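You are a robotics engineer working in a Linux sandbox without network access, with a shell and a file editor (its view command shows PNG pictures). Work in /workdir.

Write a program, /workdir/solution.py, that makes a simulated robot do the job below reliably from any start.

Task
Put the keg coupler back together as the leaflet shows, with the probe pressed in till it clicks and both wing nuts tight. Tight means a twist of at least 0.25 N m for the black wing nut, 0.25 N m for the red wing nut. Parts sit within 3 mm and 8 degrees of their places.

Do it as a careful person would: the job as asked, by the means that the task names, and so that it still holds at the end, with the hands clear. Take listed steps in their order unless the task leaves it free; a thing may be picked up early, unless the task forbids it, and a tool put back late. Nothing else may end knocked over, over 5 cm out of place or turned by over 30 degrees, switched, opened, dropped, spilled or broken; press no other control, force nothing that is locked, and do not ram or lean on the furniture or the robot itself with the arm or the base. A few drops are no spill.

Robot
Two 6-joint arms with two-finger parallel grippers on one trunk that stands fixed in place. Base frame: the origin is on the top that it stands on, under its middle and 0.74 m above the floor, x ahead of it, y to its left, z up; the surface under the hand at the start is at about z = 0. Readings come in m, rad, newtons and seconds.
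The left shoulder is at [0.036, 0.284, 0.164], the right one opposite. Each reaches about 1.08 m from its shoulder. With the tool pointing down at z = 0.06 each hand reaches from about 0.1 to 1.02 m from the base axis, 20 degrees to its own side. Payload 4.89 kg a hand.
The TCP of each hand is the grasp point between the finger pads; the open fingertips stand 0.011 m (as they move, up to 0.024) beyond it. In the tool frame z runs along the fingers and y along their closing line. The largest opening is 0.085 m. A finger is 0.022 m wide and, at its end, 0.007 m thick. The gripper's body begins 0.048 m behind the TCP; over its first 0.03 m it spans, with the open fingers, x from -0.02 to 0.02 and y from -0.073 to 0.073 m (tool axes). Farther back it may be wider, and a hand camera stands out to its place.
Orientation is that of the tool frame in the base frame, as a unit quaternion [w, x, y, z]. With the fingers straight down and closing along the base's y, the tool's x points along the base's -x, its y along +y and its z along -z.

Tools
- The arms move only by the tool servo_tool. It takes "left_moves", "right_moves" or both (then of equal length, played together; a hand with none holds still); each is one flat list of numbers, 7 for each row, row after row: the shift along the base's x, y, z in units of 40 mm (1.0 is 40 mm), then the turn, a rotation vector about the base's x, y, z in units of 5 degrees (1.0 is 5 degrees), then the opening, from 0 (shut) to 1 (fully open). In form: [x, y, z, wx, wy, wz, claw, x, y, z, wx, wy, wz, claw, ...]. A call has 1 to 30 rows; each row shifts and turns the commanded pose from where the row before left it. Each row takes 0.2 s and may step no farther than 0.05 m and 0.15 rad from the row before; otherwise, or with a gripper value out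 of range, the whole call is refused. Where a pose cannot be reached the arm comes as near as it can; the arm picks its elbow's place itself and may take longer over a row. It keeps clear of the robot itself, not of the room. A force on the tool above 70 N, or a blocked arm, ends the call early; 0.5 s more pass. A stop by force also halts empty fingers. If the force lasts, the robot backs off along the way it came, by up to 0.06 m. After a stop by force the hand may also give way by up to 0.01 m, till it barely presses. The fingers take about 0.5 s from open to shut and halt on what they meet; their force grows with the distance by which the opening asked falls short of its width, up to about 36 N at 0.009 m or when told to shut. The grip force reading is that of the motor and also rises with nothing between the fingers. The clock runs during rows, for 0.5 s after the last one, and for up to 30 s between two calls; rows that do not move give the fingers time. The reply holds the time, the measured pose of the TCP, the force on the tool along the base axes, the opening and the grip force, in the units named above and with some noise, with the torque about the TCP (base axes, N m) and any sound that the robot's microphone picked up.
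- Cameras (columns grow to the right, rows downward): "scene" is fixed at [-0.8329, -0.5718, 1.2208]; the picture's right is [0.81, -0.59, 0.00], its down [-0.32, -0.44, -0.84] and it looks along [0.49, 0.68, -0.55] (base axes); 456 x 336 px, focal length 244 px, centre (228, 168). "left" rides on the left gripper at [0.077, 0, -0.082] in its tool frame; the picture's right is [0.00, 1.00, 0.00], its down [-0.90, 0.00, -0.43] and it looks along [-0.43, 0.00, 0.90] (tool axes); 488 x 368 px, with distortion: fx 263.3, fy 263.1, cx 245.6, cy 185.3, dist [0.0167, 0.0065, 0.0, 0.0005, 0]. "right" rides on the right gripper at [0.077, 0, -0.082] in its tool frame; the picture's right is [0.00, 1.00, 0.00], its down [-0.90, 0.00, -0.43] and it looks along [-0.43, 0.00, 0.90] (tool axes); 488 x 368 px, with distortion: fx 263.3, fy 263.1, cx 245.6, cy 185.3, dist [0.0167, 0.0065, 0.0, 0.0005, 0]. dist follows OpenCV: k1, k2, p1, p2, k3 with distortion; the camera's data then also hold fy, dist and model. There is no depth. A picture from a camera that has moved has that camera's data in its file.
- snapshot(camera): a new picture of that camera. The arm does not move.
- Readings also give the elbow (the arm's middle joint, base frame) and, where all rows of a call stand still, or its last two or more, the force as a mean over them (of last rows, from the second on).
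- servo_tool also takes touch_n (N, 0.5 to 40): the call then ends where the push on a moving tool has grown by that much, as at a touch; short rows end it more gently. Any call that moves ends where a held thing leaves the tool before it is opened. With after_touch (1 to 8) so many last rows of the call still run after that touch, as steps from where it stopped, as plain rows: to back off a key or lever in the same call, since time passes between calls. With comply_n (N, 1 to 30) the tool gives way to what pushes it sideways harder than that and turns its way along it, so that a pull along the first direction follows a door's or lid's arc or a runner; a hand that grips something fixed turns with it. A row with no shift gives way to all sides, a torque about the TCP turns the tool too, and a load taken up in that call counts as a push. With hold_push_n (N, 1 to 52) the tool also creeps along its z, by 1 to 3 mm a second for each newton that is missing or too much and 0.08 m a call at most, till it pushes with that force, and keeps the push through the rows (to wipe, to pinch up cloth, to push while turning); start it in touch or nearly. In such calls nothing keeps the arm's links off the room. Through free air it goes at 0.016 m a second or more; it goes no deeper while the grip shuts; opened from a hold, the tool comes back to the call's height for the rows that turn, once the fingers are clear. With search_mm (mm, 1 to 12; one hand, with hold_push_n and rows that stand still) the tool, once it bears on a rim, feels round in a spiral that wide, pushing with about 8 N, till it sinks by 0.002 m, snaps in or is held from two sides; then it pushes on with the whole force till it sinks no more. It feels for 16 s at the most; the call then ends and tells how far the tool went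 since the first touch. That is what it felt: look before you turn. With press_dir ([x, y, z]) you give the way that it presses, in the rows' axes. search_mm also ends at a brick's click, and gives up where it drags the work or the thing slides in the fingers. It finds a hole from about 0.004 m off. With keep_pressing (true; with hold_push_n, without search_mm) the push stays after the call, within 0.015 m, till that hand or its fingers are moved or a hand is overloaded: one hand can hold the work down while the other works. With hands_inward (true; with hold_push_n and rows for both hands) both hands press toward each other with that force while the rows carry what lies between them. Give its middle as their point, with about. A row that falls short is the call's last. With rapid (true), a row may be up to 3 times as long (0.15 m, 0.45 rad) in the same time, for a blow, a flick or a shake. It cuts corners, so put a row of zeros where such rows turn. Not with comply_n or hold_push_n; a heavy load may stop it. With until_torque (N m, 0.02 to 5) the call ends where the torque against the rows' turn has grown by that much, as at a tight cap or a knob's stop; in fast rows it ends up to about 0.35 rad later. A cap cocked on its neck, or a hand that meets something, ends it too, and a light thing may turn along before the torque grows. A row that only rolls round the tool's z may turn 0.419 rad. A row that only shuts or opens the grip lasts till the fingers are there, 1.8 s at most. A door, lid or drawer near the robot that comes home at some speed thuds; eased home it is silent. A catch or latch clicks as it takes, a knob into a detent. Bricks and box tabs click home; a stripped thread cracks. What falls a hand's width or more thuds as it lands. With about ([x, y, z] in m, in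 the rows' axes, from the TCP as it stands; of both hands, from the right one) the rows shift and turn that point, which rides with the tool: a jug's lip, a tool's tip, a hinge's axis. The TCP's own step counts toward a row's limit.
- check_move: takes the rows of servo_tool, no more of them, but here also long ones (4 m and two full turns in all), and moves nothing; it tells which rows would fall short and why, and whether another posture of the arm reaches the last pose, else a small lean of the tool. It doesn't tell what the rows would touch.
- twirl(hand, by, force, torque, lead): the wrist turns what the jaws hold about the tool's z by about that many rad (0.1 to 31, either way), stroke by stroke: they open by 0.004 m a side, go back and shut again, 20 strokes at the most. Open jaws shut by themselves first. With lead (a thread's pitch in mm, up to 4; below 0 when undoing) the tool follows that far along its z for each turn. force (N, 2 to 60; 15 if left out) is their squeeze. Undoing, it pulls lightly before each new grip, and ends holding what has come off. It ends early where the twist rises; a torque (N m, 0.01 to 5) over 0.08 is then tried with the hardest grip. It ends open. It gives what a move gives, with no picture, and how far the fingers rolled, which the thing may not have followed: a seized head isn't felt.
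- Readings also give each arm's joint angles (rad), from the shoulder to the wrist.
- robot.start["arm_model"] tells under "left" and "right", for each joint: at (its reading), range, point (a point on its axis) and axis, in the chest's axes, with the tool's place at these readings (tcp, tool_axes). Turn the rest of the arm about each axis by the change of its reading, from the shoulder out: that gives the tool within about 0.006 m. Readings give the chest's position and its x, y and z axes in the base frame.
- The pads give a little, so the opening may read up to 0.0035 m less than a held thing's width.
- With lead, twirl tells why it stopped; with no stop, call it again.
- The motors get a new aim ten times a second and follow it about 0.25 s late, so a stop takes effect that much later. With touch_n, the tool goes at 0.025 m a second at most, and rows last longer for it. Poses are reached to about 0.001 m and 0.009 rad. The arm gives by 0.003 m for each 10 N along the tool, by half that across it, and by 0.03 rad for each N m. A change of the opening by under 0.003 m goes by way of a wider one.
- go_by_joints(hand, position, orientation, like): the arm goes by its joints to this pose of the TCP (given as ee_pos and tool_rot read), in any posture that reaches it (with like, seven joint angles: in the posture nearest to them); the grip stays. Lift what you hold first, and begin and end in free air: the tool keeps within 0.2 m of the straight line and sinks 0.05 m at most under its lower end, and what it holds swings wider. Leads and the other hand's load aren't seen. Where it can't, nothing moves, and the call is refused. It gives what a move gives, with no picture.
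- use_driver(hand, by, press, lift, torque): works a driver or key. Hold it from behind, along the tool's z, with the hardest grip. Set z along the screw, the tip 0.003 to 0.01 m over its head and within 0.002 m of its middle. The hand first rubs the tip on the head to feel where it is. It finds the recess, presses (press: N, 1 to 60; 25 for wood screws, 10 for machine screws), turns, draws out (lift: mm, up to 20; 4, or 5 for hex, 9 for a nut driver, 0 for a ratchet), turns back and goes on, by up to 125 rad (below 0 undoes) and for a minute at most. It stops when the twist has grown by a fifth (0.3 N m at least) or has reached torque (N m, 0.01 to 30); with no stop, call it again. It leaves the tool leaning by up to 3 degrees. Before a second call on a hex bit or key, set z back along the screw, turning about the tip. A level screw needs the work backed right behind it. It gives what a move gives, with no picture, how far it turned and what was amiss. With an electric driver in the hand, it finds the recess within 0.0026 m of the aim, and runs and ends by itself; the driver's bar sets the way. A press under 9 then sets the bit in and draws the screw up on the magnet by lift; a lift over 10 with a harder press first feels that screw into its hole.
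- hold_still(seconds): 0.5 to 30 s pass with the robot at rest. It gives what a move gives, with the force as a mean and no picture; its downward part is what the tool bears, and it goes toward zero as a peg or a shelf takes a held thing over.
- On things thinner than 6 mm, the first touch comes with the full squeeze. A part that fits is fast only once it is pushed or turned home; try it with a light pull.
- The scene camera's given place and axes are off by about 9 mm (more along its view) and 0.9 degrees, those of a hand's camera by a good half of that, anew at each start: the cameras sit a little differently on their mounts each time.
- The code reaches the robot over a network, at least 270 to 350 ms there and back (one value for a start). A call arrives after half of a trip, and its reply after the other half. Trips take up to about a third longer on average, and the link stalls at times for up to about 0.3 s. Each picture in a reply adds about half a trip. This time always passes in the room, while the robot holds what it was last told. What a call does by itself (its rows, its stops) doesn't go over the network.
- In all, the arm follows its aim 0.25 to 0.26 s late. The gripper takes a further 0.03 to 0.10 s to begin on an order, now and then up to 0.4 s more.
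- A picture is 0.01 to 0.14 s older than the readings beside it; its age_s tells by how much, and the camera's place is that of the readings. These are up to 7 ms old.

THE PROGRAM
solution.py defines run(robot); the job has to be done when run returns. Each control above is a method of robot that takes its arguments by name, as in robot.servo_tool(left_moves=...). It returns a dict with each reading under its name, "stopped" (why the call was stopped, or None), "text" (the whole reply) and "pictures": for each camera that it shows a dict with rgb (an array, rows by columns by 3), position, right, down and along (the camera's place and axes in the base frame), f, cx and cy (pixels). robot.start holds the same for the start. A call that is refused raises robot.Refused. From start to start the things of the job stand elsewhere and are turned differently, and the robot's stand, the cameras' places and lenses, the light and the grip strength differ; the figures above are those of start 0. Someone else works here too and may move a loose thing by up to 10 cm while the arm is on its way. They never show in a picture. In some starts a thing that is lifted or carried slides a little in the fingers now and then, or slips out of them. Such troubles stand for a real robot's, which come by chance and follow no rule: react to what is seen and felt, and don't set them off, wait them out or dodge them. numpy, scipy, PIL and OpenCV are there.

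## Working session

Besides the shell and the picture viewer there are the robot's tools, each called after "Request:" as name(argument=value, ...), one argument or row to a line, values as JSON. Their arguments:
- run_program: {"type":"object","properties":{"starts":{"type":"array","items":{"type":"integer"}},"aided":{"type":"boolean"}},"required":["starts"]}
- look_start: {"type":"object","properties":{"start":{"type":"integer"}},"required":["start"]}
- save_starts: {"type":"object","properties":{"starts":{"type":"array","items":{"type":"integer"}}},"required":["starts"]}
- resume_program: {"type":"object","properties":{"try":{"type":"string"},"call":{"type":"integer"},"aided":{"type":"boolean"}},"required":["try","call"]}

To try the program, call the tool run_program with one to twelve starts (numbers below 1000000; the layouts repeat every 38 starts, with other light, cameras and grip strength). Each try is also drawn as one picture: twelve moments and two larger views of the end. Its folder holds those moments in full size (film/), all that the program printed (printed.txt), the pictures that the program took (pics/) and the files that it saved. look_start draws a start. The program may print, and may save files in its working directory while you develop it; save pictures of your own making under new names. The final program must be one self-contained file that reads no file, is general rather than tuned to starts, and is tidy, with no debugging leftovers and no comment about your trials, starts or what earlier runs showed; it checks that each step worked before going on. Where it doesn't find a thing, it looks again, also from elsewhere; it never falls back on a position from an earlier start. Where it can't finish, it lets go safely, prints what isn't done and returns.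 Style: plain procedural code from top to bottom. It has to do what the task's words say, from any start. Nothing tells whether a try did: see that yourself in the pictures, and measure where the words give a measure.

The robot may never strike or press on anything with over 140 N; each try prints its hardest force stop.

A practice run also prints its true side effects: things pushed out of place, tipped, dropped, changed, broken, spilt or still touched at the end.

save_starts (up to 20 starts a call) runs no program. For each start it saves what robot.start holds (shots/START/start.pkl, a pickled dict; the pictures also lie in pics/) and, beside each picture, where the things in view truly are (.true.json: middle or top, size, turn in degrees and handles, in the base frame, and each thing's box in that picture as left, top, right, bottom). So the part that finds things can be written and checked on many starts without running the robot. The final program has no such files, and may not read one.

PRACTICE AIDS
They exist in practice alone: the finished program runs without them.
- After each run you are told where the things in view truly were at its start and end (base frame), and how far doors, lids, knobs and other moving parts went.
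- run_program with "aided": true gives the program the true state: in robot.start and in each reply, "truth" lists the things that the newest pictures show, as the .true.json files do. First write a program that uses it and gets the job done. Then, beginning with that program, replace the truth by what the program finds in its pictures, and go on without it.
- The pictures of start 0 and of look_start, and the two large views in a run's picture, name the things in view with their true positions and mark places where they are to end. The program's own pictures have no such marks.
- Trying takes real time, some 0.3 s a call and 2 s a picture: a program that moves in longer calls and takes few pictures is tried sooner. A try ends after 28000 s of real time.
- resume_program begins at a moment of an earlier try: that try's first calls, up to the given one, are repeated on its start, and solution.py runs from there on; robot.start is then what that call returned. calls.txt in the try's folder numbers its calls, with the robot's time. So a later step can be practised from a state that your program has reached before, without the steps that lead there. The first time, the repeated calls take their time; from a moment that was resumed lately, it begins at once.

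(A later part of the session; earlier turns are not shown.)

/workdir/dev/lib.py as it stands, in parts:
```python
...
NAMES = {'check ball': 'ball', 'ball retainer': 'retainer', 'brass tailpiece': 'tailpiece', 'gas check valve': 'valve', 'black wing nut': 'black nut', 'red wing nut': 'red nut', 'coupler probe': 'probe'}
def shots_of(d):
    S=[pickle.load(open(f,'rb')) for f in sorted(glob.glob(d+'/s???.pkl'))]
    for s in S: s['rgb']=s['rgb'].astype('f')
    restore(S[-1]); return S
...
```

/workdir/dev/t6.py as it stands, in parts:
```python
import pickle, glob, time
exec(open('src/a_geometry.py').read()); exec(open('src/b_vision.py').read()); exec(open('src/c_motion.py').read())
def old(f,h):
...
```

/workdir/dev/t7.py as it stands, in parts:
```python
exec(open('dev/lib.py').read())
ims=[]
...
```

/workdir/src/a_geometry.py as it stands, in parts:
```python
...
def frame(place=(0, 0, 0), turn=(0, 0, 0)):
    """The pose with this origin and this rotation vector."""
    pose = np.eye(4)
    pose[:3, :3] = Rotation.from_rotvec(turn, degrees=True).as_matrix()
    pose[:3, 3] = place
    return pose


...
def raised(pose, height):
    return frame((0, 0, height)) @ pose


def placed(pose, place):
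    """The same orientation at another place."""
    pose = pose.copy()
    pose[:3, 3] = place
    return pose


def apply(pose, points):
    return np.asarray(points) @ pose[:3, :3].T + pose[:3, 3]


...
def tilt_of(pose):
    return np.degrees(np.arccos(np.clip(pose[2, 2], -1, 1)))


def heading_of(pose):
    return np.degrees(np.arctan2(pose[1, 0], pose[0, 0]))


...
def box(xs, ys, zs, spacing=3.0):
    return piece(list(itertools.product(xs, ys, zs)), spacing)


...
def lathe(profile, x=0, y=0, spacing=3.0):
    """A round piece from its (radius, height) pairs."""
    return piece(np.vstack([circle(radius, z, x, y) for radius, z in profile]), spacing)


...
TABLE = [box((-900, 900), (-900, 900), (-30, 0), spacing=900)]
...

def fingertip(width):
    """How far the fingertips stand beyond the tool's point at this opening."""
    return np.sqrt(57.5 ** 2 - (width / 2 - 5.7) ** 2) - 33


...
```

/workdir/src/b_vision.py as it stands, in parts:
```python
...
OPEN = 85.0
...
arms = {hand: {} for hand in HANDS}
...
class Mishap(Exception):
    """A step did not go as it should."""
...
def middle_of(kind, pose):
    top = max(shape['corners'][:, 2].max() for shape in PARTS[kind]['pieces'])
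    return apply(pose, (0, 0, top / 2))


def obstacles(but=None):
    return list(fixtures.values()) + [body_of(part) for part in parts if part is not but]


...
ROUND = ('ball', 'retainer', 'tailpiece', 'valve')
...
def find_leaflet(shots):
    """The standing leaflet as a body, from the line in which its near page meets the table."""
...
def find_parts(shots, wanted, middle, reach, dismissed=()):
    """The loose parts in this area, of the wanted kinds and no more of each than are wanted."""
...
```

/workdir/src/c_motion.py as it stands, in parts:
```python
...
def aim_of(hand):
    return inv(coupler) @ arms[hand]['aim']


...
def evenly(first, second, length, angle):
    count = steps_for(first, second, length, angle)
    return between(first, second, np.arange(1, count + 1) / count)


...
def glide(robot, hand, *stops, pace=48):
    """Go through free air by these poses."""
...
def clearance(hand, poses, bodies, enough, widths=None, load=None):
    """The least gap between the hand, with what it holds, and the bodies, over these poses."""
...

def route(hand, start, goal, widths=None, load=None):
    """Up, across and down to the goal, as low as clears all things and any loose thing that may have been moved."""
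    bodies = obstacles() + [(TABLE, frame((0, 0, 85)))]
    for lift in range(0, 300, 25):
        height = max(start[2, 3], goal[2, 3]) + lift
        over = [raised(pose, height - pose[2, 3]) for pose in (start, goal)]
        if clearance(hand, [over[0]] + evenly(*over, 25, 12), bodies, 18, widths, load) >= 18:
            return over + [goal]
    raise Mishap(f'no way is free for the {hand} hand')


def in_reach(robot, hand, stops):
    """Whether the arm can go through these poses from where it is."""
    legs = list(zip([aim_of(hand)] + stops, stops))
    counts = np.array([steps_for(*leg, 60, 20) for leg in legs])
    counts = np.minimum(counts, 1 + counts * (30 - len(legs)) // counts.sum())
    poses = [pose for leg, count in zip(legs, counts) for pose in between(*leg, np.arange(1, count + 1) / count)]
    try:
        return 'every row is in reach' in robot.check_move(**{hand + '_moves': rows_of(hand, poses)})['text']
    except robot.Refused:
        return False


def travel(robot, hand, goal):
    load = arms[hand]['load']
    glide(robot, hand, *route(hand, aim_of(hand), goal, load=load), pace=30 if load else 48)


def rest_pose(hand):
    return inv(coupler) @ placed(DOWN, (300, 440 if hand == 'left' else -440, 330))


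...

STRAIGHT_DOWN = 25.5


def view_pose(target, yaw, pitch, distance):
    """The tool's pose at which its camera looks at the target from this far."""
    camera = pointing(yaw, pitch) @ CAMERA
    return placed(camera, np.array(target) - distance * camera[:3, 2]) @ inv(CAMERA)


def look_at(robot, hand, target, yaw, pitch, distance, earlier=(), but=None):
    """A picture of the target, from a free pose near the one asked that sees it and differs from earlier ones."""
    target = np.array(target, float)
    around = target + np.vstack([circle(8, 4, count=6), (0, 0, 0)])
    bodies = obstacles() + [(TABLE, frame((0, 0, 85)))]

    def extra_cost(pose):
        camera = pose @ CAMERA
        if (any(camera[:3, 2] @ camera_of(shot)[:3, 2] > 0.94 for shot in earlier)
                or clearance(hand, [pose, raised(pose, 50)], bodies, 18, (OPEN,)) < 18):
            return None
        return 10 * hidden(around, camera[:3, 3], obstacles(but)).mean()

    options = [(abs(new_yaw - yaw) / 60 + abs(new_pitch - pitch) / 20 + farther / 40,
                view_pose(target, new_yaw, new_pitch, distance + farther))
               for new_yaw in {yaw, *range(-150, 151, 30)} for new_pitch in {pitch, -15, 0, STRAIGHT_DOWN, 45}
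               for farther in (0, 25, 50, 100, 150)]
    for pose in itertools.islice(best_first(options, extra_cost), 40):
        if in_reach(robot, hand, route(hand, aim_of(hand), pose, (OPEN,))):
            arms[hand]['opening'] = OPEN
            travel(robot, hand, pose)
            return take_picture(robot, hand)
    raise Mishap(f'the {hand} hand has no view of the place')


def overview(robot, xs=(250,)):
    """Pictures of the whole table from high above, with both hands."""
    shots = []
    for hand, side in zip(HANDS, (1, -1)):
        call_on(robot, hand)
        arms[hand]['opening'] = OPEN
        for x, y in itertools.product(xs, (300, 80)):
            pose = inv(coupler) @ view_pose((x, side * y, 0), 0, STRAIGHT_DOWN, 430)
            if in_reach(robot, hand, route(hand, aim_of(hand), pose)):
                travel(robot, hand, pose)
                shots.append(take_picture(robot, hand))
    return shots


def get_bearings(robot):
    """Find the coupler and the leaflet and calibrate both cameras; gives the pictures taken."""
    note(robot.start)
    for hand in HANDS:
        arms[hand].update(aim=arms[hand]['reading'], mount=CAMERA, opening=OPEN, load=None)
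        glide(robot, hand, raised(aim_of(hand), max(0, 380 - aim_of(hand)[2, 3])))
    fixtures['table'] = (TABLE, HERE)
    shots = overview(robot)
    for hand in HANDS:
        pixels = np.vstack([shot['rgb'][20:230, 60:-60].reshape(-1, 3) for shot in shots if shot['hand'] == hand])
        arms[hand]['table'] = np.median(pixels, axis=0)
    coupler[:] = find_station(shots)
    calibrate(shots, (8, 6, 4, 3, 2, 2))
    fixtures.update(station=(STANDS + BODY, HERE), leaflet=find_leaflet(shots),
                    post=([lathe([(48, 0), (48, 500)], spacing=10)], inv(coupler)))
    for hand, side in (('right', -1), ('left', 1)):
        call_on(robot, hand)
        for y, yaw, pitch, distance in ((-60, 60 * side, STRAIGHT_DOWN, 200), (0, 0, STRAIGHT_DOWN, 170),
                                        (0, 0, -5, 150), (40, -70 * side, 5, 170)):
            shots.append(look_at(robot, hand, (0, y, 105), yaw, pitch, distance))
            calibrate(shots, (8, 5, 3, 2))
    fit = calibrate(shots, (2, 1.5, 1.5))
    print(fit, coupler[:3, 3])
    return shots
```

View /workdir/v/a.png

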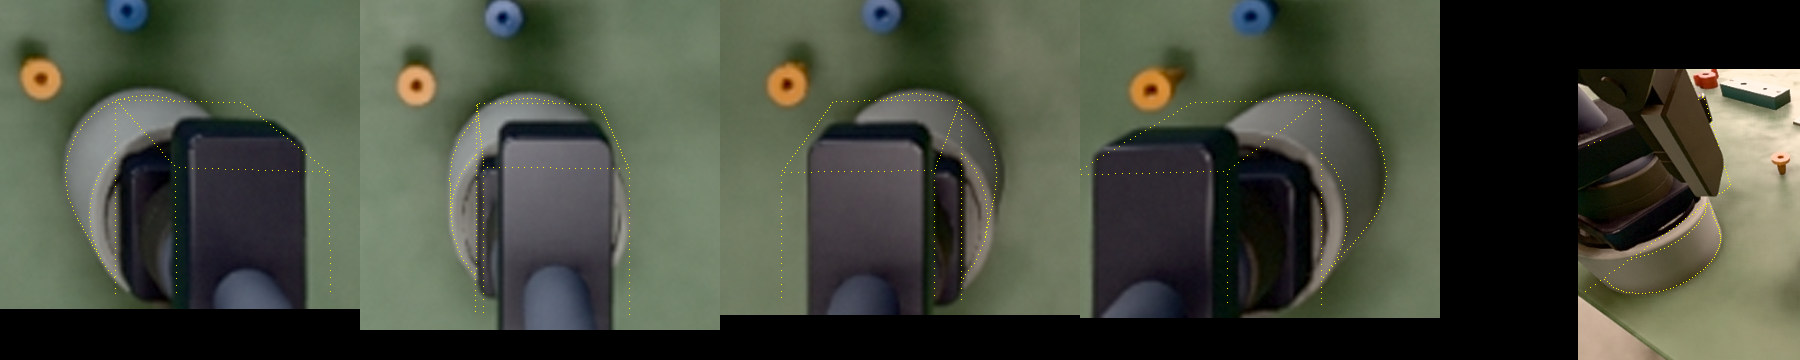

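```bash
cd /workdir; python3 - <<'E'
s=open('src/a_geometry.py').read()
s=s.replace("""

def fingertip(width):""","""# The mast between the robot's arms, in the base frame.
MAST = [lathe([(49, 0), (49, 40)], spacing=6), box((-35, 35), (-32, 32), (40, 80), spacing=6),
        box((-70, 72), (-27, 27), (80, 102), spacing=6), lathe([(15, 100), (15, 700)], spacing=12)]


def fingertip(width):""")
open('src/a_geometry.py','w').write(s)
s=open('src/c_motion.py').read()
a=s.index('def route('); b=s.index('def in_reach(')
s=s[:a]+s[b:]
a=s.index('def travel('); b=s.index('def rest_pose(')
s=s[:a]+'''def way_to(robot, hand, goal, widths=None, load=None, then=()):
    """The stops of a way up, across and down to the goal and on, or None.

    It runs as low as clears all known things and any loose thing that may have been moved."""
    start = aim_of(hand)
    bodies = obstacles() + [(TABLE, frame((0, 0, 90)))]
    aside = apply(inv(coupler), (210, 200 if hand == 'left' else -200, 0))
    for corners in ([start, goal], [start, placed(start, aside), placed(goal, aside), goal]):
        for lift in range(0, 300, 25):
            over = [raised(pose, max(start[2, 3], goal[2, 3]) + lift - pose[2, 3]) for pose in corners]
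            poses = over[:1] + [pose for leg in zip(over, over[1:]) for pose in evenly(*leg, 25, 12)]
            if clearance(hand, poses, bodies, 12, widths, load) >= 12:
                if in_reach(robot, hand, over + [goal, *then]):
                    return over + [goal]
                break
    return None


def travel(robot, hand, goal):
    load = arms[hand]['load']
    way = way_to(robot, hand, goal, load=load)
    if not way:
        raise Mishap(f'no way is free for the {hand} hand')
    glide(robot, hand, *way, pace=30 if load else 48)


'''+s[b:]
s=s.replace("""        if in_reach(robot, hand, route(hand, aim_of(hand), pose, (OPEN,))):
            arms[hand]['opening'] = OPEN
            travel(robot, hand, pose)
""","""        if way := way_to(robot, hand, pose, (OPEN,)):
            arms[hand]['opening'] = OPEN
            glide(robot, hand, *way)
""")
s=s.replace("""def overview(robot, xs=(250,)):""","def overview(robot, views):")
s=s.replace("""        for x, y in itertools.product(xs, (300, 80)):
            pose = inv(coupler) @ view_pose((x, side * y, 0), 0, STRAIGHT_DOWN, 430)
            if in_reach(robot, hand, route(hand, aim_of(hand), pose)):
                travel(robot, hand, pose)
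""","""        for x, y, yaw, pitch, distance in views:
            pose = inv(coupler) @ view_pose((x, side * y, 0), side * yaw, pitch, distance)
            if way := way_to(robot, hand, pose):
                glide(robot, hand, *way)
""")
s=s.replace("shots = overview(robot)","shots = overview(robot, FIRST_VIEWS)")
s=s.replace("STRAIGHT_DOWN = 25.5\n","""STRAIGHT_DOWN = 25.5
# Overviews for the left hand, mirrored for the right: the point looked at in the base frame, yaw, pitch and distance.
FIRST_VIEWS = [(250, 300, 0, STRAIGHT_DOWN, 430), (420, 130, 0, 0, 480), (190, 80, 0, STRAIGHT_DOWN, 430)]
""")
s=s.replace("""                    post=([lathe([(48, 0), (48, 500)], spacing=10)], inv(coupler)))""","""mast=(MAST, inv(coupler)))""").replace("leaflet=find_leaflet(shots),\n","leaflet=find_leaflet(shots), ")
s=s.replace("clearance(hand, [pose, raised(pose, 50)], bodies, 18, (OPEN,)) < 18","clearance(hand, [pose, raised(pose, 50)], bodies, 14, (OPEN,)) < 14").replace("frame((0, 0, 85))","frame((0, 0, 90))")
open('src/c_motion.py','w').write(s)
s=open('dev/lib.py').read().replace("post=([lathe([(48, 0), (48, 500)], spacing=10)], inv(coupler))","mast=(MAST, inv(coupler))")
s+='''
def truth_of(shots):
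    T={}
    for s in shots:
        for t in s['truth'] or []:
            if t['name'] in NAMES:
                c=apply(inv(coupler),np.array(t['centre'])*1000); k=NAMES[t['name']]
                T[k,int(t['centre'][0]*1000)//9,int(t['centre'][1]*1000)//9]=(k,c,t['yaw'],t['tilt'])
    return list(T.values())
def versus(kind,pose,T):
    m=middle_of(kind,pose); c=[t for t in T if t[0]==kind]
    if not c: return m*np.nan,0,0
    t=min(c,key=lambda t:norm(t[1]-m))
    return m-t[1],tilt_of(pose)-t[3],0 if kind in ROUND else (heading_of(pose)-t[2]+90)%180-90
ALL=['probe','ball','retainer','tailpiece','black nut','valve','tailpiece','red nut']
'''
open('dev/lib.py','w').write(s)
E
cat > dev/t8.py <<'E'
exec(open('dev/lib.py').read())
for d in sys.argv[1:]:
    S=shots_of(d); sv=[x for x in S if 'get_bearings' in x['by']]; T=truth_of(sv); t=time.time()
    F=find_parts(sv,ALL,apply(inv(coupler),(260,0,0))[:2],(290,520))
    print(d,round(time.time()-t),len(F),' '.join('%s %.2f e%.1f%s|'%(p['kind'][:4],p['score'],norm(v[0]),'' if abs(v[1])<8 and abs(v[2])<8 else ' T%d Y%d'%v[1:]) for p in F for v in [versus(p['kind'],p['pose'],T)]))
E
export OMP_NUM_THREADS=1; python3 dev/t8.py runs/018_start{6,8,9,11} & python3 dev/t8.py runs/018_start{13,14,17,19}; wait
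```

```text
runs/018_start6 21 8 ball 0.84 e0.4| red  0.75 e0.5| valv 0.62 e0.7| tail 0.60 e0.4| blac 0.59 e0.8| tail 0.57 e0.4| reta 0.51 e0.8| prob 0.39 e2.1 T0 Y-52|
runs/018_start8 22 8 tail 0.72 e0.3| red  0.71 e0.5| valv 0.69 e0.9| reta 0.67 e0.3| prob 0.58 e0.4| blac 0.48 e0.8| tail 0.45 e0.4| ball 0.30 e373.4|
runs/018_start9 19 8 reta 0.79 e1.2| valv 0.78 e1.4| red  0.72 e1.2| tail 0.62 e0.7| tail 0.60 e0.8| prob 0.55 e1.1| blac 0.51 e1.4| ball 0.25 e360.6|
runs/018_start11 18 8 reta 0.80 e1.8| ball 0.80 e0.7| red  0.75 e0.5| valv 0.68 e0.5| tail 0.60 e0.3| blac 0.58 e1.2| tail 0.56 e0.2| prob 0.26 e229.1 T0 Y-80|
runs/018_start13 21 8 ball 0.85 e0.2| reta 0.76 e0.5| valv 0.73 e0.9| tail 0.72 e0.3| red  0.69 e0.7| blac 0.63 e0.6| prob 0.62 e0.7| tail 0.62 e1.5|
runs/018_start14 24 8 ball 0.83 e0.8| valv 0.79 e0.6| reta 0.78 e1.2| red  0.74 e1.0| tail 0.65 e0.6| tail 0.65 e0.5| blac 0.62 e2.2| prob 0.27 e380.5 T83 Y70|
runs/018_start17 23 8 ball 0.80 e0.4| reta 0.74 e1.0| red  0.70 e0.9| tail 0.58 e0.8| blac 0.51 e0.9| valv 0.47 e0.9| tail 0.47 e0.8| prob 0.26 e264.6 T0 Y87|
runs/018_start19 19 8 valv 0.78 e1.0| reta 0.78 e1.4| ball 0.77 e1.3| red  0.73 e0.9| prob 0.62 e1.5| blac 0.61 e2.6| tail 0.54 e0.6| tail 0.47 e0.4|
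```

```bash
cd /workdir && ls src dev && wc -l src/* && cat src/a_geometry.py
```

```text
dev:
ba.py
base.py
cal7.pkl
cal7b.pkl
cam.py
crop.py
e1.py
e2.py
e3.py
e4.py
e5.py
e6.py
e7.py
e8.py
he7l.npy
he7r.npy
hook.py
lib.py
m.py
mont.py
ortho.py
ov.py
stfit.py
t1.py
t2.py
t3.py
t4.py
t5.py
t6.py
t7.py
t8.py
x1.py

src:
a_geometry.py
b_vision.py
c_motion.py
  229 src/a_geometry.py
  392 src/b_vision.py
  262 src/c_motion.py
  883 total
"""Put the keg coupler back together as its leaflet shows.

Lengths are in mm and angles in degrees. Poses are 4 x 4 matrices in the coupler's frame: its origin lies on the
table under the main bore, y points to the gas port and z up. Each arm finds that frame with its own camera.
"""
import heapq
import itertools
from functools import lru_cache

import cv2
import numpy as np
from numpy.linalg import inv, norm
from scipy.spatial import ConvexHull
from scipy.spatial.transform import Rotation


# ---------------------------------------------------------------- poses and convex shapes

def frame(place=(0, 0, 0), turn=(0, 0, 0)):
    """The pose with this origin and this rotation vector."""
    pose = np.eye(4)
    pose[:3, :3] = Rotation.from_rotvec(turn, degrees=True).as_matrix()
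    pose[:3, 3] = place
    return pose


def spin(angle):
    return frame(turn=(0, 0, angle))


def raised(pose, height):
    return frame((0, 0, height)) @ pose


def placed(pose, place):
    """The same orientation at another place."""
    pose = pose.copy()
    pose[:3, 3] = place
    return pose


def apply(pose, points):
    return np.asarray(points) @ pose[:3, :3].T + pose[:3, 3]


def turn_between(first, second):
    return Rotation.from_matrix(second[:3, :3] @ first[:3, :3].T).as_rotvec(degrees=True)


def tilt_of(pose):
    return np.degrees(np.arccos(np.clip(pose[2, 2], -1, 1)))


def heading_of(pose):
    return np.degrees(np.arctan2(pose[1, 0], pose[0, 0]))


def along_edge(start, end, spacing):
    count = int(np.ceil(norm(end - start) / spacing))
    return start + np.outer((np.arange(count) + 0.5) / count, end - start)


def piece(corners, spacing=3.0):
    """A convex shape: its planes, and points on its edges with the edge's way and the normals of its two faces."""
    corners = np.array(corners, float)
    hull = ConvexHull(corners)
    normals = hull.equations[:, :3]
    edges = []
    for face, neighbours in enumerate(hull.neighbors):
        for k, other in enumerate(neighbours):
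            if face < other and normals[face] @ normals[other] < 0.9999:
                start, end = corners[np.delete(hull.simplices[face], k)]
                way = (end - start) / norm(end - start)
                edges += [(point, way, normals[face], normals[other]) for point in along_edge(start, end, spacing)]
    edges = np.array(edges)
    corners = corners[hull.vertices]
    middle = (corners.min(0) + corners.max(0)) / 2
    return dict(planes=np.unique(hull.equations.round(5), axis=0), edges=edges, corners=corners,
                points=np.vstack([corners, edges[:, 0]]), middle=middle, radius=norm(corners - middle, axis=1).max())


def box(xs, ys, zs, spacing=3.0):
    return piece(list(itertools.product(xs, ys, zs)), spacing)


def circle(radius, z, x=0, y=0, count=24):
    angles = np.arange(count) * 2 * np.pi / count
    radius = radius * 2 / (1 + np.cos(np.pi / count))
    return np.c_[x + radius * np.cos(angles), y + radius * np.sin(angles), np.full(count, z)]


def rectangle(xs, ys, z):
    return np.array([(xs[0], ys[0], z), (xs[1], ys[0], z), (xs[1], ys[1], z), (xs[0], ys[1], z)], float)


def lathe(profile, x=0, y=0, spacing=3.0):
    """A round piece from its (radius, height) pairs."""
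    return piece(np.vstack([circle(radius, z, x, y) for radius, z in profile]), spacing)


def prism(xs, section, spacing=3.0):
    """A piece with this (y, z) section between two values of x."""
    return piece([(x, y, z) for x in xs for y, z in section], spacing)


def marks(loops, spacing=3.0):
    """Points and ways along closed lines that can be seen on a surface."""
    rows = [(point, (end - start) / norm(end - start))
            for loop in loops for start, end in zip(loop, np.roll(loop, -1, axis=0))
            for point in along_edge(start, end, spacing)]
    return np.array(rows).reshape(-1, 2, 3)


def outside(shape, points):
    """How far the points lie outside a piece, at least."""
    return (points @ shape['planes'][:, :3].T + shape['planes'][:, 3]).max(1)


def gap(pieces, pose, bodies, enough):
    """The clearance between pieces at a pose and some (pieces, pose) bodies, counted up to `enough`."""
    middles = np.array([shape['middle'] for shape in pieces])
    radii = np.array([shape['radius'] for shape in pieces])
    least = enough
    for others, other_pose in bodies:
        there = inv(other_pose) @ pose
        back, near = inv(there), apply(there, middles)
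        for other in others:
            for k in np.flatnonzero(outside(other, near) - radii < least):
                least = min(least, outside(other, apply(there, pieces[k]['points'])).min(),
                            outside(pieces[k], apply(back, other['points'])).min())
                if least < 0:
                    return least
    return least


def hidden(points, eye, bodies):
    """Which of the points the bodies hide from an eye."""
    result = np.zeros(len(points), bool)
    for pieces, pose in bodies:
        local = inv(pose)
        start = apply(local, eye)
        rays = apply(local, points) - start
        lengths = norm(rays, axis=1)
        for shape in pieces:
            offset = shape['middle'] - start
            near = np.flatnonzero(offset @ offset - (rays @ offset / lengths) ** 2 < shape['radius'] ** 2)
            height = shape['planes'][:, :3] @ start + shape['planes'][:, 3] + 0.1
            slope = rays[near] @ shape['planes'][:, :3].T + 1e-9
            enter = np.where(slope < 0, -height / slope, 0).max(1, initial=0)
            leave = np.where(slope > 0, -height / slope, 1).min(1, initial=1)
            result[near] |= enter < leave
    return result


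# ---------------------------------------------------------------- the coupler, its parts and the hand

GAS_PORT = 72.0
GAS_TOP = 81.5
BODY_TOP = 91.0
PROBE_TOP = 125.5

FLOORS = [((-50, 50), (-69.5, 100), 5), ((-22, 22), (152, 267), 20), ((-22, 22), (-355, -145), 20)]
BLOCK_HOLES = [(187, 3.6), (233, 5.4), (-181, 10.5), (-230, 3.9), (-275, 7.2), (-320, 3.6)]
LABEL = ((-38, -22.2), (55, 88.8))
TABLE = [box((-900, 900), (-900, 900), (-30, 0), spacing=900)]
STANDS = [box(xs, ys, (0, top)) for xs, ys, top in FLOORS]
BODY = [lathe([(34, 5), (33, 24), (21, 36)]),
        lathe([(21, 30), (21, BODY_TOP)]),
        prism((-7, 7), [(15, 40), (15, 54), (GAS_PORT, 54), (GAS_PORT, 40)]),
        lathe([(14, 36), (14, 64)], y=GAS_PORT),
        lathe([(12, 64), (12, GAS_TOP)], y=GAS_PORT),
        box((14.5, 19), (-36, 17), (88, 101)),
        box((-19, -14.5), (-36, 17), (88, 101)),
        box((-19, 19), (-38, -26), (82, 101)),
        prism((-11, 11), [(-36, 95), (-40, 80), (-112, 48), (-118, 61)])]
STATION = dict(pieces=[], marks=marks(
    [rectangle(xs, ys, top) for xs, ys, top in FLOORS] + [rectangle(*LABEL, 5.2)]
    + [circle(radius, 20, y=y, count=16) for y, radius in BLOCK_HOLES]
    + [circle(12, GAS_TOP, y=GAS_PORT), circle(5.7, GAS_TOP, y=GAS_PORT), circle(10.5, BODY_TOP)], spacing=5))

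WING = [(16, 3), (29, 10), (29, 24), (16, 19)]
NUT = dict(pieces=[lathe([(17, 0), (17, 19)])]
           + [piece([(side * x, y, z) for x, z in WING for y in (-2.5, 2.5)]) for side in (1, -1)],
           marks=marks([circle(6.2, 19), circle(12.5, 0)]))
PARTS = {
    'probe': dict(pieces=[lathe([(10, 0), (10, 45)]),
                          piece(np.clip(np.vstack([circle(18, z, count=48) for z in (45, 52.5)]),
                                        (-99, -13, 0), (99, 13, 99))),
                          lathe([(12.2, 52.5), (12.2, 80)])],
                  marks=marks([circle(7.6, 80)])),
    'ball': dict(pieces=[lathe([(6 * np.sin(a), 6 - 6 * np.cos(a)) for a in np.linspace(0.15, np.pi - 0.15, 11)])],
                 marks=marks([])),
    'retainer': dict(pieces=[lathe([(6.7, 0), (6.7, 11)]), lathe([(10.5, 11), (10.5, 15)])],
                     marks=marks([circle(3.6, 15)])),
    'tailpiece': dict(pieces=[lathe([(3.2, 0), (3.2, 3.5)]), lathe([(10.5, 3.5), (10.5, 6.5)]),
                              lathe([(5.2, 6.5), (5.2, 34), (4.3, 37)])],
                      marks=marks([circle(3.2, 37)])),
    'valve': dict(pieces=[lathe([(3.3, 0), (4.9, 8), (4.9, 16)]), lathe([(10.5, 16), (10.5, 21)])],
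                  marks=marks([circle(3.5, 21)])),
    'black nut': NUT,
    'red nut': NUT,
}

DOWN = frame(turn=(0, 180, 0))
CAMERA = frame((77, 0, -82), (0, -25.5, 0)) @ spin(90)
PALM = [box((-21, 21), (-38, 38), (-90, -48), spacing=6), lathe([(39, -80), (39, -200)], spacing=8),
        lathe([(45, -170), (70, -200), (70, -300)], spacing=20),
        box((-58, -30), (-19, 19), (-118, -78), spacing=6), box((30, 102), (-24, 24), (-122, -78), spacing=6)]
# The mast between the robot's arms, in the base frame.
MAST = [lathe([(49, 0), (49, 40)], spacing=6), box((-35, 35), (-32, 32), (40, 80), spacing=6),
        box((-70, 72), (-27, 27), (80, 102), spacing=6), lathe([(15, 100), (15, 700)], spacing=12)]


def fingertip(width):
    """How far the fingertips stand beyond the tool's point at this opening."""
    return np.sqrt(57.5 ** 2 - (width / 2 - 5.7) ** 2) - 33


@lru_cache(maxsize=None)
def fingers(*widths):
    """The room that both fingers take as they go through these openings."""
    def sections(width):
        face, tip = width / 2, fingertip(width)
        knuckle = [(face + 32, tip - 45), (face + 32, tip - 56), (face + 2, tip - 46)]
        return [[(face, tip), (face + 7.5, tip), (face + 13, tip - 6), (face + 13, tip - 38), (face, tip - 38)],
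                [(face + 13, tip - 30), (face + 2, tip - 38)] + knuckle,
                [(64 + width / 10, -66 - width / 4), (64 + width / 10, -92), (10, -85)] + knuckle]
    return [prism((-half, half), [(side * y, z) for width in widths for y, z in sections(width)[k]])
            for side in (1, -1) for k, half in enumerate((11, 15, 20))]
```

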